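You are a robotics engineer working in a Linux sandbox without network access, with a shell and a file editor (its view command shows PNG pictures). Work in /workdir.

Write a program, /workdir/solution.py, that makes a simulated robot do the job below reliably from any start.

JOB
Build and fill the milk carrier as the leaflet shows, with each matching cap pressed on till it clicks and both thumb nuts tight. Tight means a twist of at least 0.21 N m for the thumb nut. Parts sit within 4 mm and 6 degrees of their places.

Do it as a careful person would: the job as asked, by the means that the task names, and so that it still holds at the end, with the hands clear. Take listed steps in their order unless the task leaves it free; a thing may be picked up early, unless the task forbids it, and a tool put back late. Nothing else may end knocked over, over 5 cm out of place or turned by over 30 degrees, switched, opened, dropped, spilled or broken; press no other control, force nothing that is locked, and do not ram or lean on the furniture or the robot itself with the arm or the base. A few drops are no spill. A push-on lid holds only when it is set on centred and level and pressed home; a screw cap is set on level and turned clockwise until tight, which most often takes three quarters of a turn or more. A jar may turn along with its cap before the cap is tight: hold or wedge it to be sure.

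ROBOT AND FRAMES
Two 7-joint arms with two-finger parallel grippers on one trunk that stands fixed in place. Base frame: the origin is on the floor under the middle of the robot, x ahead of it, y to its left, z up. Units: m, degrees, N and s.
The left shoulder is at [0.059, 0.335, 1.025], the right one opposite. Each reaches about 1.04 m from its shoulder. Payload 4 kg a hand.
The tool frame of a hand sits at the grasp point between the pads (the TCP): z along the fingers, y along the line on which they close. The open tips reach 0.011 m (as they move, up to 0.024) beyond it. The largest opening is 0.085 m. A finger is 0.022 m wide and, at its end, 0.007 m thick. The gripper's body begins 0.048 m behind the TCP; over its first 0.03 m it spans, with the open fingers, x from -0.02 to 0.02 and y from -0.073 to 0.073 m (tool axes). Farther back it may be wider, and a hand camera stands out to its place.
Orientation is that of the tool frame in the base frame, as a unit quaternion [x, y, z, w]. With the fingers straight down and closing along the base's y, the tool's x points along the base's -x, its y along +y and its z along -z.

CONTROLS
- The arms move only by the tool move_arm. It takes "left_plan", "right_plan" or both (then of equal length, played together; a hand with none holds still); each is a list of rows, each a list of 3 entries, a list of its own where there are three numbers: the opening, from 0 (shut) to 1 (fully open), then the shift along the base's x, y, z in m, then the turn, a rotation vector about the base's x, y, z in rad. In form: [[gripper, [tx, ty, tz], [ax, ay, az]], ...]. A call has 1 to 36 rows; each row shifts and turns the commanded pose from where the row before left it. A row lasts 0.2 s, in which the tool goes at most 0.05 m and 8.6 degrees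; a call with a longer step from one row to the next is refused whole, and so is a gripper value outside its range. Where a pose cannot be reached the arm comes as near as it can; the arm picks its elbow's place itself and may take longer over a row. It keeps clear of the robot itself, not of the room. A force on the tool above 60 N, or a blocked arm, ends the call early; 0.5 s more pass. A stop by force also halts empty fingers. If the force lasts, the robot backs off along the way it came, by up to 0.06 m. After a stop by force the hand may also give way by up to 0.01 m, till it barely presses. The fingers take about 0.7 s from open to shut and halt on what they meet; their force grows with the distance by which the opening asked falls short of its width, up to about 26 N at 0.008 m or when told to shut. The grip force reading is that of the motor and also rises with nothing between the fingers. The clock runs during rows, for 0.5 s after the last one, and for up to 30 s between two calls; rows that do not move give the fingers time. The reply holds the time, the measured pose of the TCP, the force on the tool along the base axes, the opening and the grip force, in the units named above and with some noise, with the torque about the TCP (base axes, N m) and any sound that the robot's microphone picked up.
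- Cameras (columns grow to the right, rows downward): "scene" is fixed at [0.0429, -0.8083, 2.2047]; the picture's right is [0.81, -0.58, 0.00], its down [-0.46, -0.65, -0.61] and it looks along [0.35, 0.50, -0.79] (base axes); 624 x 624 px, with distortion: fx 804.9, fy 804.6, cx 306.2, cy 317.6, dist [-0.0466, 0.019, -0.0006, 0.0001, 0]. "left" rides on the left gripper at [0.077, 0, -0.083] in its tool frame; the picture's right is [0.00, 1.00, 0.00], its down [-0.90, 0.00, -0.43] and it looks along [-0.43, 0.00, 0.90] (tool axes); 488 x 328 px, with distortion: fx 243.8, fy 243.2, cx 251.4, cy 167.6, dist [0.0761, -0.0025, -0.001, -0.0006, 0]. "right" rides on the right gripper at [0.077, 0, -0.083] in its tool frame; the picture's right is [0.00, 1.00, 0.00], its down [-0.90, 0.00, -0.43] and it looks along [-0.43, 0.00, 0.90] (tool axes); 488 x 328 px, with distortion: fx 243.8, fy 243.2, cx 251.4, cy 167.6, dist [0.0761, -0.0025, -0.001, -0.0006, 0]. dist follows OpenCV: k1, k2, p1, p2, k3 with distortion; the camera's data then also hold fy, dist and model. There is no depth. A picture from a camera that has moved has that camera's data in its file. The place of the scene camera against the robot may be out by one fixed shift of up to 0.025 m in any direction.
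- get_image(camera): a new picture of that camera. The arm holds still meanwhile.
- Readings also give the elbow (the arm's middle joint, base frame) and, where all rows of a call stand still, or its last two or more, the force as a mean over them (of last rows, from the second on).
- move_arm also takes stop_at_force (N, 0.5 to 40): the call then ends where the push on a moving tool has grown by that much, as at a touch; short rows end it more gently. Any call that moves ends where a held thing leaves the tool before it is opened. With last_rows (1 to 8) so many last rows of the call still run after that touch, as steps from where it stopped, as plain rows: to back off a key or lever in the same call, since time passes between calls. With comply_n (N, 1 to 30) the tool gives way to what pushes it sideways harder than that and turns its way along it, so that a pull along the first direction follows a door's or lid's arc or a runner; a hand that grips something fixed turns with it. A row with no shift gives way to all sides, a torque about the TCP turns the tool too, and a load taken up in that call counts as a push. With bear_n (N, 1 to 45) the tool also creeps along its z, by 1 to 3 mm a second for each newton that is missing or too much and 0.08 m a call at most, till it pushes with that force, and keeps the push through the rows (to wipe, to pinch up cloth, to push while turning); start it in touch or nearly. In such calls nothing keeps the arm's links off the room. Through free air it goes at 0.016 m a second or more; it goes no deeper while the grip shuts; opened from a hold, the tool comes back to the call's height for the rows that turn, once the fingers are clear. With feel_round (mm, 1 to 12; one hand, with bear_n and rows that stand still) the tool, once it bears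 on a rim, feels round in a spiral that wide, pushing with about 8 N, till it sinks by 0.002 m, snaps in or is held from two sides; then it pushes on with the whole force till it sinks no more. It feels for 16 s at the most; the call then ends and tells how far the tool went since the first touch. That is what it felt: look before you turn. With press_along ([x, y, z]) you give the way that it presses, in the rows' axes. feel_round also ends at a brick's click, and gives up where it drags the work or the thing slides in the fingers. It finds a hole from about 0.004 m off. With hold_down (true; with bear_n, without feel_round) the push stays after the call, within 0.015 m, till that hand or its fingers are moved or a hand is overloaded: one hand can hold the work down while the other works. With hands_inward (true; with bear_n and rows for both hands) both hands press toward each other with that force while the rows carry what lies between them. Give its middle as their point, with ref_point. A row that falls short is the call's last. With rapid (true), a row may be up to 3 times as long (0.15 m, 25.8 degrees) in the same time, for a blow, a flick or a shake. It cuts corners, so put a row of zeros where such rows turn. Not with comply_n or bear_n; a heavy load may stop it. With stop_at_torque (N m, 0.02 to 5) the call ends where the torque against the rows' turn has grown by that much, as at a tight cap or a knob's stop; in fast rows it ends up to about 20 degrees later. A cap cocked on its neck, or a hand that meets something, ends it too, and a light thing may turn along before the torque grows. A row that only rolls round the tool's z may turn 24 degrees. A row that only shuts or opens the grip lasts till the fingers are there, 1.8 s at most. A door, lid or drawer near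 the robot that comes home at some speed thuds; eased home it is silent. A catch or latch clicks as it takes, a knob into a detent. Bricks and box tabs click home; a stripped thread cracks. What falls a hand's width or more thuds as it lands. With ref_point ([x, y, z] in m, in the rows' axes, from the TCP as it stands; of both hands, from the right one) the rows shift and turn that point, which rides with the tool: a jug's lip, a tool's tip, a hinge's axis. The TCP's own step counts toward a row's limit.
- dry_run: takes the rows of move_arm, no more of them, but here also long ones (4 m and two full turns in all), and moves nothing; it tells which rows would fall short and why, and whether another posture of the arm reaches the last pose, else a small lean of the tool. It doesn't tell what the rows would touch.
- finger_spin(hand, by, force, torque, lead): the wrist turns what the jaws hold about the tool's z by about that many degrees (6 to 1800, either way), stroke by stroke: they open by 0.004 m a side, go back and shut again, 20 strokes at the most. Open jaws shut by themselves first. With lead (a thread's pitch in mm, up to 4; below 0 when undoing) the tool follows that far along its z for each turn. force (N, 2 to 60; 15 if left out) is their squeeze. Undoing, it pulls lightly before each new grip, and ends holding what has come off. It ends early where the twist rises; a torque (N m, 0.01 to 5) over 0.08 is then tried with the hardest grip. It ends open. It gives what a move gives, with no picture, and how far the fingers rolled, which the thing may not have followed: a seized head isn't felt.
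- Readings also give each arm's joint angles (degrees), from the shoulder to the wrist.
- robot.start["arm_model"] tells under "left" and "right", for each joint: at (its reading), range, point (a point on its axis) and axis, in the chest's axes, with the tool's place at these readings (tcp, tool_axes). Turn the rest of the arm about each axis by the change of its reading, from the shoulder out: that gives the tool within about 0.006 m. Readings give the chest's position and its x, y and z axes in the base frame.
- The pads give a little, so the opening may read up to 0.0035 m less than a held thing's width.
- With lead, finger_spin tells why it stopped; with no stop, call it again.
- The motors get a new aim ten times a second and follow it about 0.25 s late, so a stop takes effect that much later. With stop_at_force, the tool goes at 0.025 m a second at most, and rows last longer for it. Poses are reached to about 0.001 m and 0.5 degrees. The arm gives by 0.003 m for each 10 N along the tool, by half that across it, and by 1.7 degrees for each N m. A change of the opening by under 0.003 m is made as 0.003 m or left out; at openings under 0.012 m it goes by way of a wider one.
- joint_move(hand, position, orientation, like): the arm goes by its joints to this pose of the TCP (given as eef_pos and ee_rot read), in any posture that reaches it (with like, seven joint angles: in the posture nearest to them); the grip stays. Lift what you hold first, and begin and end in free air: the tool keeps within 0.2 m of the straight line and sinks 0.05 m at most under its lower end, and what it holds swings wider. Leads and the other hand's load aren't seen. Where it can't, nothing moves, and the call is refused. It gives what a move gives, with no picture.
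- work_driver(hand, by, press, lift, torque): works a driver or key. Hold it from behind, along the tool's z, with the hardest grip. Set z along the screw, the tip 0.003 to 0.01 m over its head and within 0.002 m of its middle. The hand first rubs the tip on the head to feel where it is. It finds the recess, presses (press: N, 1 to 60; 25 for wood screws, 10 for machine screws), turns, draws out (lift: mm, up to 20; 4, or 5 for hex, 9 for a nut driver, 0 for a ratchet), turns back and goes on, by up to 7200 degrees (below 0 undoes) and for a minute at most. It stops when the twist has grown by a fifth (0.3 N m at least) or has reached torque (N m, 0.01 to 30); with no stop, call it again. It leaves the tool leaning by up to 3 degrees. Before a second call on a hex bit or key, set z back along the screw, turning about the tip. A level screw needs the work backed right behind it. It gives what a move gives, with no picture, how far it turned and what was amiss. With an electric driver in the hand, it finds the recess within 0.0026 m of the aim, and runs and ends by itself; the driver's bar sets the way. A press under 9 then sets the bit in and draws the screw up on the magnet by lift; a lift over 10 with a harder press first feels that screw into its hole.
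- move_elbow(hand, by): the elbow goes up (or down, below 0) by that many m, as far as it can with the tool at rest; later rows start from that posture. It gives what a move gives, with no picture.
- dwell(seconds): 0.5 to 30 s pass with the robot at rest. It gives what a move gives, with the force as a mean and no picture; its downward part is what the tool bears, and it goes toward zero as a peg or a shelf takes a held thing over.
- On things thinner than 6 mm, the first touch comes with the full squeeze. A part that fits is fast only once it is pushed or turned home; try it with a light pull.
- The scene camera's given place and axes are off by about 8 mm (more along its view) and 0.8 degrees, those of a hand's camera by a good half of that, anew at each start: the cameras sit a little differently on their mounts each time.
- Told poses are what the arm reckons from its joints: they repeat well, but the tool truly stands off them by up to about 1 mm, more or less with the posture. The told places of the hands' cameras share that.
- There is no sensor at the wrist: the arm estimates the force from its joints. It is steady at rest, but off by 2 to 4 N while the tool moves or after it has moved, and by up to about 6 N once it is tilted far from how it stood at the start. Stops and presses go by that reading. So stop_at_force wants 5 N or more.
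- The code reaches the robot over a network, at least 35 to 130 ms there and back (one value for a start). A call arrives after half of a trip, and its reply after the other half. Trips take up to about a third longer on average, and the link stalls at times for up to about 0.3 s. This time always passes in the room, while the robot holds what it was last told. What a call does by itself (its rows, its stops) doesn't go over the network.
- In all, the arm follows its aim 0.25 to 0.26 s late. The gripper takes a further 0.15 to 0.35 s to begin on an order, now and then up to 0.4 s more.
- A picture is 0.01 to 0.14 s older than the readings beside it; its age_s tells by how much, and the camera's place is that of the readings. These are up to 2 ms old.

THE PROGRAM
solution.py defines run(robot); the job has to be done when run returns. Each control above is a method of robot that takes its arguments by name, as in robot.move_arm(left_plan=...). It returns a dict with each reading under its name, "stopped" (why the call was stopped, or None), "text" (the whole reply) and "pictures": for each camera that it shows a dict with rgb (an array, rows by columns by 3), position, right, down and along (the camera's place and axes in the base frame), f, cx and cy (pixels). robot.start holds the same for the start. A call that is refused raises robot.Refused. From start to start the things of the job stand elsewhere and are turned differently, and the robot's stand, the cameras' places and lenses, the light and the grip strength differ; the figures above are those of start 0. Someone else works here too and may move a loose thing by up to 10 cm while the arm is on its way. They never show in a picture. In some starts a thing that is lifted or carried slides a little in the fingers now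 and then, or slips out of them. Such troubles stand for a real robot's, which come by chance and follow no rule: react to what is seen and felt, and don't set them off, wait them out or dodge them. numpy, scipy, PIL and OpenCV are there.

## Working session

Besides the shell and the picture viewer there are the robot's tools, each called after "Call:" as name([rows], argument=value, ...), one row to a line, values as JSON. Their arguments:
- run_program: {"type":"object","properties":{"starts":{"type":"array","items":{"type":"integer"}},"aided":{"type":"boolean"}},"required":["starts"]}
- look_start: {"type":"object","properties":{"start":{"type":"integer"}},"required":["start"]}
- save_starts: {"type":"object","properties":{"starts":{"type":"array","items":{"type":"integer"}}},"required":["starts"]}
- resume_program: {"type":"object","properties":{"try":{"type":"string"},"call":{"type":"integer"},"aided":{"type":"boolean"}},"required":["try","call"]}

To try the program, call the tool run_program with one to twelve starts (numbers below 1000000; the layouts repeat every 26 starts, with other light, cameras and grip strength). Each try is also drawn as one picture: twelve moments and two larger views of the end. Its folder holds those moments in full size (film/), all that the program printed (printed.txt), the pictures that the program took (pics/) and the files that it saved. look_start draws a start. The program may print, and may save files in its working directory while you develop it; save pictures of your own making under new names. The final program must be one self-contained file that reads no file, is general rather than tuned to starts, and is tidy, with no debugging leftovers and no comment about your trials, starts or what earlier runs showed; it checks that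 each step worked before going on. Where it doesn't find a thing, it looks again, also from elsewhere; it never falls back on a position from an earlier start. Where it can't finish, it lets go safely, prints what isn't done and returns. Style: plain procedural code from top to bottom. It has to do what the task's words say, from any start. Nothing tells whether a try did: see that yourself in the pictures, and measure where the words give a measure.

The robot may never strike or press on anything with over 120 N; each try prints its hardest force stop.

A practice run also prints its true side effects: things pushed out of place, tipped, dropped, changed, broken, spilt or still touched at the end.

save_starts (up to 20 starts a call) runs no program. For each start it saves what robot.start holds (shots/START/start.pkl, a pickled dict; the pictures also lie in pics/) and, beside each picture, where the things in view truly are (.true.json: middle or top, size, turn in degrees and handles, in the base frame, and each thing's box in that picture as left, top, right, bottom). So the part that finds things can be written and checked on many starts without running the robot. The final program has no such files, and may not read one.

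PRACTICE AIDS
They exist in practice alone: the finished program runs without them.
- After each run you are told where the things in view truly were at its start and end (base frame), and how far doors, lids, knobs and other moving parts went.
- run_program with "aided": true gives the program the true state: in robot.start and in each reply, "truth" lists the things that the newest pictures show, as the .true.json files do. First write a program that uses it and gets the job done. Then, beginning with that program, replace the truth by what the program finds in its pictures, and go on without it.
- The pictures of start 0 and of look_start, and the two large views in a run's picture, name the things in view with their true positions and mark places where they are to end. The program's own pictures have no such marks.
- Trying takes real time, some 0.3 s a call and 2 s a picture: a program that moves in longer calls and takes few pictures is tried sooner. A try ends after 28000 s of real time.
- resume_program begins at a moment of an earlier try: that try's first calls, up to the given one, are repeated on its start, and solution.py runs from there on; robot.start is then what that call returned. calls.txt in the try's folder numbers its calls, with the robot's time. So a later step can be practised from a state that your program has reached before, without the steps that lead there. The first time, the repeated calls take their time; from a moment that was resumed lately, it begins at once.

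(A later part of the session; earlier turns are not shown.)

```bash
cd /workdir; ls; ls src dev runs; wc -l src/*.py; cat src/a_base.py
```

```text
dev
pics
runs
shots
solution.py
src
start0
dev:
__pycache__
c1.py
c2.py
cal0.pkl
data.py
fit.py
lib.py
m1.png
m2.png
mont.py
p1.py
p2.py
survey_data.py
t1.py
t2.py
t3.py
vis.py

runs:
003_start0
004_start0
005_start0
006_start0
007_start0
008_start0
009_start0
010_start1
010_start15
010_start2
010_start3
010_start8
011_start0
011_start15
011_start3
011_start8
012_start1
012_start10
012_start11
012_start12
012_start13
012_start14
012_start2
012_start4
012_start5
012_start6
012_start7
012_start9
013_start16
013_start17
013_start18
013_start19
013_start20
013_start21
013_start22
013_start23
013_start24
013_start25
013_start34

src:
a_base.py
b_models.py
c_vision.py
  251 src/a_base.py
  161 src/b_models.py
  271 src/c_vision.py
  683 total
"""Build the milk carrier, fill it, cap the bottles and screw the handle on.

Things are modelled as boxes and edges. Colours find them, their edges give their exact
places, and every move is checked against the boxes before it is made.
Lengths are in metres and angles in radians. A "frame" is a 4 x 4 pose. A "pose" of a hand is
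(x, y, z, twist, lean about x, lean about y), where twist is the heading of its camera side.
"""
import itertools

import cv2
import numpy as np
from scipy.optimize import least_squares
from scipy.spatial.transform import Rotation

DEG = np.pi / 180
TABLE = 0.74
SIDES = ("left", "right")
DOWN = np.diag([1.0, -1.0, -1.0])
UP = np.array([0, 0, 1.0, 0, 0, 0])
WIDEST = 0.085
WRIST, UPPER_ARM, FOREARM = 0.3097, 0.4208, 0.3143
CAMERA_AT = np.array([0.077, 0.0, -0.083])
CAMERA_AXES = np.array([[0, 1, 0], [-0.9027, 0, -0.4303], [-0.4303, 0, 0.9027]]).T

STATE = {}   # the robot and its last reply
HANDS = {}   # for each hand: shoulder, aim, opening, camera mount and what it holds
THINGS = {}  # for each thing found: its kind and its frame


class Trouble(Exception):
    """A step could not be done."""


# ---------------------------------------------------------------- geometry

def frame(x=0.0, y=0.0, z=0.0, yaw=0.0, tilt=(0.0, 0.0)):
    result = np.eye(4)
    result[:3, :3] = cv2.Rodrigues(np.array([0.0, 0.0, yaw]))[0] @ cv2.Rodrigues(np.array([*tilt, 0.0], float))[0]
    result[:3, 3] = x, y, z
    return result


def placed(where, points):
    return np.asarray(points) @ where[:3, :3].T + where[:3, 3]


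def yaw_of(where):
    return np.arctan2(where[1, 0], where[0, 0])


def wrapped(angle, period=2 * np.pi):
    return (angle + period / 2) % period - period / 2


def unit(vectors):
    return vectors / (np.linalg.norm(vectors, axis=-1, keepdims=True) + 1e-12)


def box(x0, x1, y0, y1, z0, z1):
    """A box as a matrix whose columns are its three half axes and its middle."""
    result = np.diag([abs(x1 - x0) / 2, abs(y1 - y0) / 2, abs(z1 - z0) / 2, 1.0])
    result[:3, 3] = (x0 + x1) / 2, (y0 + y1) / 2, (z0 + z1) / 2
    return result


def beam(start, end, across):
    """A box from start to end with the half axis `across` and a third one of across[3]."""
    result = np.eye(4)
    along = (np.array(end) - start) / 2
    result[:3] = np.column_stack([along, across[:3], unit(np.cross(along, across[:3])) * across[3], along + start])
    return result


def cylinder(radius, z0, z1):
    return [frame(yaw=k * 45 * DEG) @ box(-0.96 * radius, 0.96 * radius, -0.4 * radius, 0.4 * radius, z0, z1)
            for k in range(4)]


def gaps(moving, fixed, far=0.03):
    """For each set of boxes in `moving`, its least distance from the `fixed` boxes, up to `far`."""
    result = np.full(len(moving), far)
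    if not len(fixed):
        return result
    apart = np.abs(moving[:, :, None, :3, 3] - fixed[:, :3, 3])
    apart -= np.abs(moving[:, :, None, :3, :3]).sum(-1) + np.abs(fixed[:, :3, :3]).sum(-1)
    k, i, j = np.nonzero(apart.max(-1) < far)
    a, b = moving[k, i, :3], fixed[j, :3]
    rows_a, rows_b = a[:, :, :3].transpose(0, 2, 1), b[:, :, :3].transpose(0, 2, 1)
    crossed = np.cross(unit(rows_a)[:, :, None], unit(rows_b)[:, None]).reshape(-1, 9, 3)
    axes = unit(np.concatenate([rows_a, rows_b, crossed + 1e-9], 1))
    gap = np.abs(axes @ (a - b)[:, :, 3:])[..., 0] - np.abs(axes @ a[:, :, :3]).sum(2) - np.abs(axes @ b[:, :, :3]).sum(2)
    np.minimum.at(result, k, gap.max(1))
    return result


def hidden(eye, points, boxes, slack=0.0015):
    """Which points a box hides from the eye."""
    if not len(boxes):
        return np.zeros(len(points), bool)
    inverse = np.linalg.inv(boxes)
    start = inverse[:, :3, :3] @ eye + inverse[:, :3, 3]
    step = np.einsum("bij,pj->pbi", inverse[:, :3, :3], points - eye) + 1e-12
    near, far = (-np.sign(step) - start) / step, (np.sign(step) - start) / step
    through = np.minimum(far.min(2), 1) - np.maximum(near.max(2), 0)
    return through.max(1) * np.linalg.norm(points - eye, axis=1) > slack


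# ---------------------------------------------------------------- the hands

def tip_of(opening):
    """How far the finger tips reach beyond the TCP."""
    return np.sqrt(0.0571 ** 2 - (opening / 2 - 0.0047) ** 2) - 0.0329


def hand_boxes(opening):
    tip, half, shut = tip_of(opening), opening / 2, 1 - opening / WIDEST
    boxes = [box(-0.02, 0.02, -0.045, 0.045, -0.08, -0.048), box(-0.0375, 0.0375, -0.044, 0.044, -0.14, -0.075),
             box(-0.056, -0.03, -0.025, 0.025, -0.118, -0.08), box(0.03, 0.1, -0.016, 0.016, -0.118, -0.08),
             box(-0.047, 0.083, -0.047, 0.047, -0.175, -0.133), box(-0.046, 0.046, -0.046, 0.046, -0.36, -0.175)]
    for s in (-1, 1):
        knuckle = np.array([0, s * (0.065 - 0.007 * shut ** 2), -0.087 + 0.024 * shut])
        boxes += [box(-0.011, 0.011, s * half, s * (half + 0.008), tip - 0.038, tip),
                  box(-0.009, 0.009, s * half, s * (half + 0.0145), tip - 0.038, tip - 0.008),
                  box(-0.0195, 0.0195, s * (half + 0.001), s * (half + 0.031), tip - 0.06, tip - 0.038),
                  beam([0, s * (half + 0.025), tip - 0.048], knuckle, [0.0195, 0, 0, 0.008]),
                  box(-0.0195, 0.0195, s * 0.03, knuckle[1] + s * 0.008, -0.095, knuckle[2] + 0.007)]
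    return np.array(boxes)


def frames_of(poses):
    poses = np.atleast_2d(poses)
    result = np.tile(np.eye(4), (len(poses), 1, 1))
    turn = Rotation.from_rotvec(poses[:, 3:4] * [0, 0, 1]) * Rotation.from_rotvec(poses[:, [4, 5, 5]] * [1, 1, 0])
    result[:, :3, :3] = turn.as_matrix() @ DOWN
    result[:, :3, 3] = poses[:, :3]
    return result


def frame_of(pose):
    return frames_of(pose)[0]


def azimuth(side, point):
    away = np.asarray(point)[..., :2] - HANDS[side]["shoulder"][:2]
    return np.arctan2(away[..., 1], away[..., 0])


def pose_of(side, where, twist_near=None):
    """The pose for a tool frame, with the twist that keeps the last joint nearest to its middle."""
    turn = Rotation.from_matrix(where[:3, :3] @ DOWN)
    near = azimuth(side, where[:3, 3] - WRIST * where[:3, 2]) if twist_near is None else twist_near
    twist = near + wrapped(2 * np.arctan2(*turn.as_quat()[2:]) - near)
    lean = (Rotation.from_rotvec([0, 0, -twist]) * turn).as_rotvec()
    return np.array([*where[:3, 3], twist, lean[0], lean[1]])


def posture(side, poses):
    """With the elbow on top: the wrist's distance from the shoulder, its bend and its roll."""
    poses = np.atleast_2d(poses)
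    frames = frames_of(poses)
    across, along = frames[:, :3, 0], frames[:, :3, 2]
    wrist = frames[:, :3, 3] - WRIST * along
    line = wrist - HANDS[side]["shoulder"]
    distance = np.linalg.norm(line, axis=1)
    line = unit(line)
    cosine = np.clip((distance ** 2 + FOREARM ** 2 - UPPER_ARM ** 2) / (2 * distance * FOREARM), -1, 1)[:, None]
    forearm = cosine * line - np.sqrt(1 - cosine ** 2) * unit([0, 0, 1] - line * line[:, 2:])
    bend = np.arccos(np.clip((forearm * along).sum(1), -1, 1))
    roll = np.arctan2((np.cross(across, forearm) * along).sum(1), (across * forearm).sum(1))
    rough = poses[:, 3] - azimuth(side, wrist)
    return distance, bend, rough + wrapped(roll - rough)


def reach(side, poses):
    """How far inside the arm's easy reach the poses lie; below zero they lie outside it."""
    distance, bend, roll = posture(side, poses)
    return np.min([0.727 - distance, distance - 0.38, 0.1 * (112 * DEG - bend), 0.1 * (bend - 18 * DEG),
                   0.1 * (165 * DEG - np.abs(roll))], axis=0)


def between(poses, step=0.045, turn=8 * DEG):
    """The poses after the first one, with as many put between them as the steps need."""
    result = []
    for a, b in zip(poses[:-1], poses[1:]):
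        count = int(max(1, np.ceil(np.linalg.norm((b - a)[:3]) / step - 1e-6), np.ceil(np.linalg.norm((b - a)[3:]) / turn - 1e-6)))
        while count > 1 and turned(np.linspace(a, b, count + 1)).max() > turn:
            count += 1
        result.extend(np.linspace(a, b, count + 1)[1:])
    return np.array(result)


def turns(poses):
    axes = frames_of(poses)[:, :3, :3]
    return Rotation.from_matrix(axes[1:] @ axes[:-1].transpose(0, 2, 1)).as_rotvec()


def turned(poses):
    return np.linalg.norm(turns(poses), axis=1)


def tool(side):
    """The tool frame as the arm last read it."""
    reply = STATE["reply"]
    result = np.eye(4)
    result[:3, :3] = Rotation.from_quat(reply[side + "_ee_rot"]).as_matrix()
    result[:3, 3] = reply[side + "_eef_pos"]
    return result


def reading(side, name):
    return np.array(STATE["reply"][side + "_" + name], float)


def read_pose(side):
    roll = HANDS[side]["roll sign"] * reading(side, "joint angles")[6] * DEG
    where = tool(side)
    return pose_of(side, where, azimuth(side, where[:3, 3] - WRIST * where[:3, 2]) + roll)


def begin(robot):
    STATE.clear()
    THINGS.clear()
    STATE.update(robot=robot, reply=robot.start)
    chest = np.array(robot.start["chest axes"], float)
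    for side in SIDES:
        model = robot.start["arm_model"][side]
        HANDS[side] = {"shoulder": robot.start["chest position"] + np.array(model["point"][1]) @ chest,
                       "roll sign": -np.sign(np.dot(model["axis"][6], model["tool_axes"][2])),
                       "opening": WIDEST, "mount": np.zeros(6), "holds": None}
        HANDS[side]["aim"] = read_pose(side)
        HANDS[side]["home"] = HANDS[side]["aim"].copy()


def move(side, *poses, step=0.045, turn=8 * DEG, rest=0, opening=None, **options):
    """Go through the poses in straight lines. Returns why the arm was stopped, or None."""
    hand = HANDS[side]
    if opening is not None:
        hand["opening"] = opening
    path = np.array([hand["aim"], *(between([hand["aim"], *poses], step, turn) if poses else [])])
    path = np.concatenate([path, np.tile(path[-1], (rest if poses else max(rest, 1), 1))])
    grip = float(np.clip(hand["opening"] / WIDEST, 0, 1))
    rows = [[grip, shift.tolist(), spin.tolist()] for shift, spin in zip(np.diff(path[:, :3], axis=0), turns(path))]
    for first in range(0, len(rows), 36):
        reply = STATE["reply"] = STATE["robot"].move_arm(**{side + "_plan": rows[first:first + 36]}, **options)
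        if reply["stopped"]:
            break
    now = pose_of(side, tool(side), path[-1, 3]) if not reply["stopped"] else read_pose(side)
    strayed = np.abs(now - path[-1]).max() > 0.03 or np.linalg.norm((now - path[-1])[:3]) > 0.006
    hand["aim"] = read_pose(side) if reply["stopped"] or strayed or "bear_n" in options else path[-1]
    return reply["stopped"] or ("fell short" if strayed and "bear_n" not in options else None)
```

```bash
cd /workdir; cat src/b_models.py; cat src/c_vision.py
```

```text
# ---------------------------------------------------------------- the things

# Each colour is a range of log(red / green), log(green / blue) and log brightness, against the table's grey.
COLOURS = {"grey": (-0.07, 0.07, -0.09, 0.09, -1.0, 0.55), "white": (-0.13, 0.12, -0.2, 0.15, 0.08, 9),
           "wood": (0.1, 0.36, 0.2, 0.5, -0.9, 9), "brown": (0.18, 0.45, 0.05, 0.3, -1.2, 0.3),
           "red": (0.42, 9, -0.15, 0.42, -1.6, 9), "green": (-9, -0.2, 0.12, 9, -1.2, 9),
           "olive": (-0.3, -0.03, 0.1, 0.5, -1.3, 0.5), "blue": (-9, -0.22, -9, -0.1, -1.2, 9),
           "yellow": (-0.1, 0.42, 0.55, 9, -0.6, 9), "cream": (-0.15, 0.3, 0.25, 9, 0.35, 9),
           "dark": (-9, 9, -9, 9, -9, -0.35)}


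def colours(*names):
    return sum(2 ** list(COLOURS).index(name) for name in names)


def circle(radius, x=0.0, y=0.0, count=24):
    angles = np.arange(count) * 2 * np.pi / count
    return np.column_stack([x + radius * np.cos(angles), y + radius * np.sin(angles)])


def oblong(half_x, half_y, x=0.0, y=0.0, corner=0.0):
    cut = [(half_x, half_y - corner), (half_x - corner, half_y)] if corner else [(half_x, half_y)]
    half = np.array(cut + [(-a, b) for a, b in cut[::-1]])
    return np.vstack([half, -half]) + [x, y]


def prism(outline, low, high, upright=False, ends=(0, 1), sides=True, spacing=0.004, shortest=0.0):
    """Points on the edges of a prism over a counter-clockwise outline; an upright one lies in the x-z plane.

    Each row holds the point, the edge's direction, the normals of its two faces and their widths.
    """
    outline = np.column_stack([outline, np.zeros(len(outline))])
    steps = np.roll(outline, -1, 0) - outline
    lengths, up = np.linalg.norm(steps, axis=1), np.array([0, 0, 1.0])
    normals = np.cross(unit(steps), up)
    lines = []
    for i, start in enumerate(outline):
        if lengths[i] > shortest:
            lines += [(start + up * (low, high)[end], steps[i], up * (2 * end - 1), normals[i],
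                       np.ptp(outline @ normals[i]), high - low) for end in ends]
        if sides:
            lines.append((start + up * low, up * (high - low), normals[i - 1], normals[i], lengths[i - 1], lengths[i]))
    rows = []
    for start, step, first, second, *widths in lines:
        count = max(1, int(np.linalg.norm(step) / spacing))
        rows += [[*(start + step * (k + 0.5) / count), *unit(step), *first, *second, *widths] for k in range(count)]
    rows = np.array(rows)
    if upright:
        rows[:, :12] = (rows[:, :12].reshape(-1, 4, 3)[:, :, [0, 2, 1]] * [1, -1, 1]).reshape(-1, 12)
    return rows


def probes(*groups):
    """Points with the colours expected there, from (colours, points in plan, height).

    Colours below zero are ones that must not be there. Each group counts alike. The first point is the key one.
    """
    return np.array([[x, y, z, tint, 1 / len(plan) / len(groups)] for tint, plan, z in groups for x, y in plan])


def kind(boxes, edges, samples=None, height=TABLE, symmetry=0):
    """`symmetry` is the turn after which the thing looks the same, 0 for round things."""
    edges = np.vstack(edges)
    return {"boxes": np.array(boxes), "edges": edges, "probes": samples, "height": height, "symmetry": symmetry,
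            "radius": np.linalg.norm(edges[:, :2], axis=1).max()}


def board(length, thickness, height):
    return kind([box(-length / 2, length / 2, -thickness / 2, thickness / 2, 0, height)],
                [prism(oblong(length / 2, thickness / 2), 0, height, spacing=0.003)], symmetry=np.pi)


def end_board():
    half = [(0.083, 0), (0.083, 0.077), (0.0245, 0.164), (0.009, 0.164), (0.009, 0.158)]
    boxes = [box(-0.083, 0.083, -0.005, 0.005, 0, 0.077), box(-0.0245, 0.0245, -0.005, 0.005, 0.077, 0.158)]
    edges = [prism(half + [(-x, z) for x, z in half[::-1]], -0.005, 0.005, True, spacing=0.003)]
    for s in (-1, 1):
        boxes += [beam([s * 0.0623, 0, 0.063], [s * 0.0038, 0, 0.15], [0, 0.005, 0, 0.025]),
                  box(s * 0.009, s * 0.0245, -0.005, 0.005, 0.158, 0.164), box(s * 0.0285, s * 0.0515, -0.005, 0.005, -0.014, 0),
                  box(s * 0.0065, s * 0.0643, 0.005, 0.011, 0, 0.07), box(s * 0.0737, s * 0.083, 0.005, 0.011, 0, 0.07)]
        edges += [prism(oblong(0.0264, 0.003, s * 0.0354, 0.008), 0, 0.07, ends=(1,), sides=False, shortest=0.01)]
    return kind(boxes, edges, symmetry=2 * np.pi)


def disc(radius, height, tint, hole=0.0):
    edges = [prism(circle(radius), 0, height)] + ([prism(circle(hole, count=8)[::-1], 0, height, ends=(1,), sides=False)] if hole else [])
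    return kind(cylinder(radius, 0, height), edges,
                probes((tint, circle(0.65 * radius, count=8), height), (GREY, circle(radius + 0.016, count=12), 0.007)))


GREY, WHITE, WOOD, PAINT = colours("grey"), colours("white"), colours("wood"), colours("red", "green")
MORTISES = [(x, y) for x in (-0.04, 0.04) for y in (-0.091, 0.091)]
ROD, ROD_TOP = 0.108, 0.193
SHEET = frame(tilt=(0, 30 * DEG))
KINDS = {
    "floor": kind([box(-0.088, 0.088, -0.124, 0.124, -0.016, 0)]
                  + [box(-0.003, 0.003, y - 0.003, y + 0.003, 0, ROD_TOP) for y in (-ROD, ROD)],
                  [prism(oblong(0.088, 0.124, corner=0.01), -0.016, 0, ends=(1,), sides=False, shortest=0.02, spacing=0.005)]
                  + [prism(oblong(0.0125, 0.0056, *at)[::-1], -0.016, 0, ends=(1,), sides=False) for at in MORTISES],
                  probes((WOOD, np.vstack([[0, 0], oblong(0.078, 0.114, corner=0.05), oblong(0.078, 0.114)]), 0),
                         (-WOOD, oblong(0.1, 0.136, corner=0.05), -0.008), (colours("dark"), MORTISES, 0)),
                  TABLE + 0.016, np.pi),
    "rack": kind([box(-0.1, 0.1, -0.089, 0.182, 0, 0.02)],
                 [prism(oblong(0.1, 0.1355, y=0.0465), 0, 0.02, ends=(1,), sides=False, spacing=0.006)],
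                 probes((colours("wood", "brown"), [(0, 0)] + [(x, y) for x in (-0.02, 0.02) for y in (0.11, 0.158)], 0.06),
                        (colours("olive"), [(x, y) for x in (0, -0.07, 0.07) for y in (0.036, 0.07)], 0.07),
                        (WOOD, [(x, y) for x in (-0.092, 0.092) for y in (-0.08, -0.04, 0.02, 0.06)], 0.02),
                        (GREY, [(x, y) for x in (-0.118, 0.118) for y in (-0.07, 0, 0.06)] + [(-0.06, -0.1), (0.06, -0.1)], 0.01)),
                 symmetry=2 * np.pi),
    "table": kind([box(-0.4, 0.8, 0, 0.2, 0, 1.0), box(0, 0.8, -1.2, 0, -0.05, 0)],
                  [prism([(0, 0), (0, -1.5), (1.5, 0)], -0.001, 0, ends=(1,), sides=False, spacing=0.012)],
                  probes((GREY, [(0.025, -0.025), (0.15, -0.025), (0.3, -0.025), (0.45, -0.025)], 0),
                         (GREY, [(0.015, -0.1 * k) for k in range(1, 9)], 0),
                         (-GREY, [(0.1 * k, 0.012) for k in range(5)], 0),
                         (-GREY, [(-0.015, -0.1 * k) for k in range(1, 9)], 0)), symmetry=2 * np.pi),
    "leaflet": kind([SHEET @ box(0, 0.004, -0.21, 0.21, 0, 0.3)],
                    [prism([(0, 0.21), (0, -0.21), (0.001, -0.21), (0.001, 0.21)], 0, 0.001, ends=(1,), sides=False, shortest=0.1, spacing=0.008)],
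                    probes((WHITE, [(0.007, 0.05 * k) for k in (0, -4, -3, -2, -1, 1, 2, 3, 4)], 0.012),
                           (GREY, [(-0.012, 0.05 * k) for k in range(-4, 5)], 0),
                           (WHITE, [(0.03, -0.203), (0.03, 0.203)], 0.052), (GREY, [(0.02, -0.225), (0.02, 0.225)], 0.035)),
                    symmetry=2 * np.pi),
    "end board": end_board(),
    "long divider": board(0.171, 0.012, 0.06),
    "side board": board(0.171, 0.008, 0.07),
    "short divider": board(0.128, 0.006, 0.06),
    "block": kind([box(-0.027, 0.027, -0.013, 0.013, 0, 0.104)],
                  [prism(oblong(0.027, 0.013, corner=0.003), 0, 0.1, shortest=0.01), prism(circle(0.009, count=12), 0.1, 0.104, ends=(1,), sides=False)],
                  probes((colours("blue"), np.vstack([[0, 0], oblong(0.02, 0.007)]), 0.04), (colours("blue"), oblong(0.02, 0.007), 0.1), (WHITE, [(0, 0)], 0.104),
                         (-colours("blue"), oblong(0.036, 0.022, corner=0.015), 0.11)), symmetry=np.pi),
    "bottle": kind(cylinder(0.027, 0, 0.1) + cylinder(0.022, 0.1, 0.116) + cylinder(0.0165, 0.116, 0.14),
                   [prism(circle(0.0165), 0.131, 0.14, ends=(1,)), prism(circle(0.027), 0.038, 0.08, spacing=0.006)],
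                   probes((PAINT, np.vstack([[0, 0], circle(0.014, count=6)]), 0.035), (WHITE, circle(0.011, count=6), 0.14),
                          (GREY | WOOD, circle(0.045, count=8), 0))),
    "cap": disc(0.02, 0.015, PAINT),
    "nut": disc(0.014, 0.016, colours("yellow", "cream"), 0.0035),
    "bar": kind([box(-0.12, 0.12, -0.0085, 0.0085, 0, 0.016)],
                [prism(oblong(0.12, 0.0085), 0, 0.016)]
                + [prism(circle(0.004, x, count=8)[::-1], 0, 0.016, ends=(1,), sides=False) for x in (-ROD, ROD)],
                probes((colours("brown"), [(0.023 * k, 0) for k in (0, -5, -4, -3, -2, -1, 1, 2, 3, 4, 5)], 0.014),
                       (GREY, [(x, y) for x in (-0.09, 0, 0.09) for y in (-0.022, 0.022)], 0.008),
                       (GREY, [(-0.132, 0), (0.132, 0)], 0.008)), symmetry=np.pi),
}
# The boards in the rack: name, kind and the place of each one's foot.
RACK = [("short divider 1", "short divider", -0.068, 0.005), ("short divider 2", "short divider", -0.036, 0.005),
        ("long divider", "long divider", 0.0, 0.005), ("side board 1", "side board", 0.036, 0.005),
        ("side board 2", "side board", 0.07, 0.005), ("end board 1", "end board", 0.11, 0.02), ("end board 2", "end board", 0.158, 0.02)]
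LOOSE = {"block": 2, "bottle": 4, "bar": 1, "cap": 4, "nut": 2}


def add_thing(name, of_kind, where):
    THINGS[name] = {"kind": of_kind, "at": where}


def model_of(name):
    return KINDS[THINGS[name]["kind"]]


def boxes_of(names):
    return np.concatenate([np.zeros((0, 4, 4))] + [THINGS[name]["at"] @ model_of(name)["boxes"] for name in names])


# ---------------------------------------------------------------- seeing

def make_view(camera, picture):
    view = {"camera": camera, "image": picture["rgb"].astype(np.float32), "told": np.eye(4), "hand": np.zeros((0, 4, 4)),
            "lens": (picture["f"], picture["fy"], picture["cx"], picture["cy"], *picture["dist"])}
    view["told"][:3] = np.column_stack([picture[key] for key in ("right", "down", "along", "position")])
    if camera in SIDES:
        view["tool"] = tool(camera)
        view["tool"][:3, :3] = view["told"][:3, :3] @ CAMERA_AXES.T
        view["told"][:3, 3] = placed(view["tool"], CAMERA_AT)
        view["hand"] = view["tool"] @ hand_boxes(float(np.clip(reading(camera, "opening"), 0, WIDEST)))[6:]
    return view


def snap(camera):
    return make_view(camera, STATE["robot"].get_image(camera=camera)["pictures"][camera])


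def moved(where, twist):
    """The frame shifted and turned in its own axes."""
    step = np.eye(4)
    step[:3, :3], step[:3, 3] = cv2.Rodrigues(np.array(twist[3:], float))[0], twist[:3]
    return where @ step


def eye_of(view):
    return moved(view["told"], HANDS[view["camera"]]["mount"]) if view["camera"] in SIDES else view["told"]


def project(view, points, eye=None):
    """The pixels of points, and whether they lie in the picture."""
    eye = eye_of(view) if eye is None else eye
    local = (points - eye[:3, 3]) @ eye[:3, :3]
    fx, fy, cx, cy, k1, k2, p1, p2, k3 = view["lens"]
    x, y = local[..., 0] / np.maximum(local[..., 2], 0.005), local[..., 1] / np.maximum(local[..., 2], 0.005)
    r = np.minimum(x * x + y * y, 3.0)
    scale = 1 + r * (k1 + r * (k2 + r * k3))
    u = fx * (x * scale + 2 * p1 * x * y + p2 * (r + 2 * x * x)) + cx
    v = fy * (y * scale + 2 * p2 * x * y + p1 * (r + 2 * y * y)) + cy
    rows, columns = view["image"].shape[:2]
    return np.stack([u, v], -1), (local[..., 2] > 0.02) & (u > 3) & (u < columns - 4) & (v > 3) & (v < rows - 4)


def tints(view):
    logs = np.log(cv2.GaussianBlur(view["image"], (0, 0), 0.8) + 4)
    return np.dstack([logs[..., 0] - logs[..., 1], logs[..., 1] - logs[..., 2], logs[..., 1]])


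def table_grey(views):
    """The most common nearly neutral tint of middling brightness."""
    samples = np.vstack([tints(view)[::3, ::3].reshape(-1, 3) for view in views])
    samples = samples[(np.abs(samples - [0.02, 0.06, 4.65]) < [0.16, 0.16, 0.55]).all(1)]
    grey = np.median(samples, axis=0)
    for width in (0.08, 0.05, 0.04):
        grey = np.median(samples[(np.abs(samples - grey)[:, :2] < width).all(1)], axis=0)
    return grey


def colour_map(view):
    """For each pixel, one bit for each colour that it may have."""
    if "colours" not in view:
        tint = tints(view) - STATE.get(view["camera"] + " grey", table_grey([view]))
        view["colours"] = sum(2 ** bit * (cv2.inRange(tint, np.array(span[::2], float), np.array(span[1::2], float)) > 0)
                              for bit, span in enumerate(COLOURS.values()))
    return view["colours"]


def cover_map(view, names):
    """For each pixel, the height of the tallest known thing or finger that it shows."""
    cover = np.zeros(view["image"].shape[:2], np.float32)
    boxes = np.concatenate([boxes_of(names), view["hand"]])
    corners = (boxes[:, None, :3] @ np.array(list(itertools.product((-1, 1), (-1, 1), (-1, 1), (1,))))[..., None])[..., 0]
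    pixels, tops = np.clip(project(view, corners)[0], -2000, 2000), corners[..., 2].max(1)
    for i in np.argsort(tops):
        cv2.fillConvexPoly(cover, cv2.convexHull(pixels[i].round().astype(np.int32)), float(tops[i]))
    return cv2.dilate(cover, np.ones((5, 5), np.uint8))


def movables(but=()):
    return [name for name in THINGS if name not in ("table", "leaflet", *but)]


def probe(views, covers, samples, spots):
    """How well the colours fit a thing at each of the spots (x, y, z, yaw), in each view, and how much of it shows."""
    cosine, sine = np.cos(spots[:, 3:]), np.sin(spots[:, 3:])
    points = spots[:, None, :3] + np.stack([cosine * samples[:, 0] - sine * samples[:, 1], sine * samples[:, 0] + cosine * samples[:, 1],
                                            0 * cosine + samples[:, 2]], -1)
    wanted = samples[:, 3].astype(int)
    hits, shown = np.zeros(points.shape[:2]), np.zeros(points.shape[:2])
    for view, cover in zip(views, covers):
        pixels, inside = project(view, points)
        u, v = np.where(inside[..., None], pixels + 0.5, 0).astype(int).transpose(2, 0, 1)
        inside &= cover[v, u] < points[..., 2] + 0.001
        hits += inside & ((colour_map(view)[v, u] & np.abs(wanted) > 0) == (wanted > 0))
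        shown += inside
    return hits, shown


def candidates(of_kind, views, middle, radius, step=0.005, yaws=None):
    """Frames within the radius at which the colours fit this kind of thing, best first, with their scores."""
    model, covers = KINDS[of_kind], [cover_map(view, movables()) for view in views]
    samples = model["probes"]
    if yaws is None:
        yaws = np.arange(0, model["symmetry"] or 0.1, min(1.5 * step / model["radius"], 20 * DEG))
    grid = np.mgrid[-radius:radius:step, -radius:radius:step].reshape(2, -1).T
    grid = grid[np.linalg.norm(grid, axis=1) < radius] + middle[:2]
    grid = np.column_stack([grid, np.full(len(grid), model["height"]), np.full(len(grid), yaws[len(yaws) // 2])])
    hits, shown = probe(views, covers, samples[:1], grid)
    grid = grid[(hits[:, 0] > 0.15 * shown[:, 0]) | (of_kind == "table")]
    spots, scores = [], []
    for yaw in yaws:
        spots.append(np.column_stack([grid[:, :3], np.full(len(grid), yaw)]))
        hits, shown = probe(views, covers, samples, spots[-1])
        scores.append(((hits + 0.1) / (shown + 0.2)) @ samples[:, 4])
    spots, scores = np.vstack(spots), np.concatenate(scores)
    while len(spots) and scores.max() > 0.55:
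        best = np.argmax(scores)
        yield frame(*spots[best]), scores[best]
        keep = np.linalg.norm((spots - spots[best])[:, :2], axis=1) > 0.025
        spots, scores = spots[keep], scores[keep]


def trace(view, name, span):
    """The points on a thing's edges that the view shows, their pixels and normals, and the contrast along each normal."""
    edges, where, eye = model_of(name)["edges"], THINGS[name]["at"], eye_of(view)
    points = placed(where, edges[:, :3])
    along, first, second = (edges[:, 3:12].reshape(-1, 3, 3) @ where[:3, :3].T).transpose(1, 0, 2)
    sight = eye[:3, 3] - points
    distance = np.linalg.norm(sight, axis=1)
    widths = np.column_stack([(first * sight).sum(1), (second * sight).sum(1)]) * edges[:, 12:] * view["lens"][0] / distance[:, None] ** 2
    outline = widths[:, 0] * widths[:, 1] < 0
    crease = (widths.min(1) > 2) & ((first * second).sum(1) < 0.87)
    pixels, inside = project(view, points)
    tangent = project(view, points + 0.001 * along)[0] - pixels
    keep = np.flatnonzero(inside & (outline | crease) & (np.linalg.norm(tangent, axis=1) > 0.3e-3 * view["lens"][0] / distance))
    if len(keep):
        keep = keep[~hidden(eye[:3, 3], points[keep], np.concatenate([boxes_of(movables([name])), view["hand"]]))]
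    if len(keep):
        keep = keep[~hidden(eye[:3, 3], points[keep], boxes_of([name]), 0.006)]
    if not len(keep):
        return None
    pixels, tangent = pixels[keep], unit(tangent[keep])
    normal = tangent[:, ::-1] * [-1, 1]
    half = int(4 * (np.clip(1.5 * span * view["lens"][0] / distance[keep].min(), 0, 45) + 4))
    line = pixels[:, None] + normal[:, None] * (np.arange(-half - 3, half + 4) / 4)[:, None]
    profile = sum(cv2.remap(view["image"], *(line + k * tangent[:, None]).astype(np.float32).transpose(2, 0, 1), cv2.INTER_CUBIC,
                            borderMode=cv2.BORDER_REPLICATE) for k in (-1, 0, 1)) / 3
    contrast = np.linalg.norm(profile[:, 6:] - profile[:, :-6], axis=2)
    level = cv2.blur(profile.mean(2), (25, 1))[:, 3:-3]
    return {"view": view, "points": edges[keep, :3], "pixels": pixels, "normal": normal, "contrast": contrast / (level + 30)}


def shifts(seen, where, eye=None):
    """How far along their normals the traced points lie, in pixels, with the thing at another frame."""
    return ((project(seen["view"], placed(where, seen["points"]), eye)[0] - seen["pixels"]) * seen["normal"]).sum(1)


def peaks(seen, near, width):
    """The place of the best edge within `width` pixels of `near` on each normal, and its weight."""
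    contrast = seen["contrast"]
    half, rows = contrast.shape[1] // 2, np.arange(len(contrast))
    away = (np.arange(-half + 1, half) / 4 - near[:, None]) / width
    top = (contrast[:, 1:-1] >= contrast[:, 2:]) & (contrast[:, 1:-1] > contrast[:, :-2]) & (np.abs(away) < 1)
    merit = top * contrast[:, 1:-1] * (1 - 0.7 * away ** 2)
    index = np.argmax(merit, axis=1) + 1
    before, peak, after = contrast[rows, index - 1], contrast[rows, index], contrast[rows, index + 1]
    place = (index - half + 0.5 * (before - after) / np.minimum(before - 2 * peak + after, -1e-9)) / 4
    weight = (merit.max(1) > 0) * np.clip((peak - 0.04) / 0.15, 0, 1)
    return np.where(weight > 0, place, near), weight


def on_table(name):
    """The ways in which a thing can move on the table, each scaled to move its edges by about one unit."""
    model = model_of(name)
    return np.diag([1, 1, 0, 0, 0, 1 / model["radius"]])[[0, 1, 5] if model["symmetry"] else [0, 1]]


def align(name, views, span, ways=None, stiffness=None):
    """Move a thing's model onto its edges in the views, by up to `span` in each of the ways.

    Returns the share of its edge points that lie on edges and the uncertainty of each way.
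    """
    ways = on_table(name) if ways is None else ways
    stiffness = np.full(len(ways), 0.3 / span) if stiffness is None else stiffness
    start, total = THINGS[name]["at"], np.zeros(len(ways))
    for coarse in (True, False):
        traces = [seen for seen in (trace(view, name, span if coarse else 0.001) for view in views) if seen]
        if not traces:
            return 0.0, np.full(len(ways), span)
        slopes = [np.column_stack([shifts(seen, moved(start, (total + 1e-4 * way) @ ways)) for way in np.eye(len(ways))]) / 1e-4 for seen in traces]
        slope, step = np.vstack(slopes), np.zeros(len(ways))
        if coarse:
            count = min(len(ways), 3)
            steps = int(np.clip(span * np.percentile(np.abs(slope[:, :count]).max(1), 80), 2, 11))
            grid = np.array(list(itertools.product(np.linspace(-span, span, 2 * steps + 1), repeat=count)), np.float32)
            merit = np.zeros(len(grid))
            for seen, part in zip(traces, slopes):
                few = slice(None, None, 1 + len(slope) // 500)
                contrast = np.tanh(seen["contrast"][few] / 0.25)
                index = np.clip(4 * grid @ part[few, :count].T.astype(np.float32) + contrast.shape[1] / 2, 0, contrast.shape[1] - 1)
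                merit += contrast[np.arange(len(contrast)), index.astype(int)].sum(1)
            step[:count] = grid[np.argmax(merit * (1 - 0.03 * (grid ** 2).sum(1) / span ** 2))]
        for width in (2.5, 2.0) if coarse else (1.5, 1.5):
            place, weight = np.hstack([peaks(seen, part @ step, width) for seen, part in zip(traces, slopes)])
            for _ in range(4):
                trust = weight / (1 + ((place - slope @ step) / (0.3 * width)) ** 2)
                normal = slope.T @ (slope * trust[:, None]) + np.diag(stiffness ** 2)
                step = np.linalg.solve(normal, slope.T @ (trust * place) - stiffness ** 2 * total)
        total = total + step
        THINGS[name]["at"] = moved(start, total @ ways)
    share = np.mean((weight > 0.3) * (np.abs(place - slope @ step) < 0.8)) * min(1, len(place) / 12)
    return share, 0.5 * np.sqrt(np.diag(np.linalg.inv(normal)))


def search(of_kind, count, views, middle, radius, span=0.006, least=1.15, **grid):
    """The frames of up to `count` new things of a kind within the radius, whose colours and edges both fit."""
    tried = []
    for where, score in itertools.islice(candidates(of_kind, views, middle, radius, **grid), 2 * count + 4):
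        add_thing("trial", of_kind, where)
        share = align("trial", views, span)[0]
        tried.append((score + share, THINGS.pop("trial")["at"]))
        STATE.get("debug", lambda *a: 0)(of_kind, where, score, share, 0)
    taken, found = boxes_of(movables() if of_kind in LOOSE else []), []
    for merit, where in sorted(tried, key=lambda trial: -trial[0]):
        boxes = where @ KINDS[of_kind]["boxes"]
        if merit > least and len(found) < count and gaps(boxes[None], taken)[0] > -0.006:
            found.append(where)
            taken = np.concatenate([taken, boxes])
    return found


def paint_of(name, views):
    """Whether a bottle's label or a cap is red or green; None if the views don't show it."""
    spot = np.array([[*THINGS[name]["at"][:3, 3], 0]])
    ring, height = (circle(0.022, count=12), 0.05) if THINGS[name]["kind"] == "bottle" else (circle(0.012, count=12), 0.015)
    covers = [cover_map(view, movables([name])) for view in views]
    red, green = (probe(views, covers, probes((colours(paint), ring, height)), spot)[0].sum() for paint in ("red", "green"))
    return "red" if red > 2 * green + 2 else "green" if green > 2 * red + 2 else None


def calibrate(views, names):
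    """Fit the mounts of the hands' cameras, and the named things, to the edges in all the views."""
    sides = [side for side in SIDES if any(view["camera"] == side for view in views)]
    for span in (0.016, 0.002, 0.001):
        found = []
        for view, name in itertools.product(views, names):
            before = THINGS[name]["at"]
            if span > 0.002 and align(name, [view], span)[0] < 0.4:
                seen = None
            else:
                seen = trace(view, name, 0.001)
            THINGS[name]["at"] = before
            if seen:
                found.append((name, seen, *peaks(seen, np.zeros(len(seen["points"])), 1.5)))

        def frames(values):
            return {name: moved(THINGS[name]["at"], part @ on_table(name)) for name, part in zip(names, values[12:].reshape(-1, 3))}

        def misfit(values):
            at, mount = frames(values), dict(zip(SIDES, values[:12].reshape(2, 6)))
            return np.concatenate([(shifts(seen, at[name], moved(seen["view"]["told"], mount[seen["view"]["camera"]])) - place) * weight
                                   for name, seen, place, weight in found] + [values[:12] * np.tile([100] * 3 + [50] * 3, 2), values[12:] * 10])

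        values = np.concatenate([HANDS[side]["mount"] for side in SIDES] + [np.zeros(3 * len(names))])
        values = least_squares(misfit, values, loss="soft_l1", f_scale=0.3, x_scale=1e-3, max_nfev=25).x
        for name, where in frames(values).items():
            THINGS[name]["at"] = where
        for side in sides:
            HANDS[side]["mount"] = values[:12].reshape(2, 6)[SIDES.index(side)]
```

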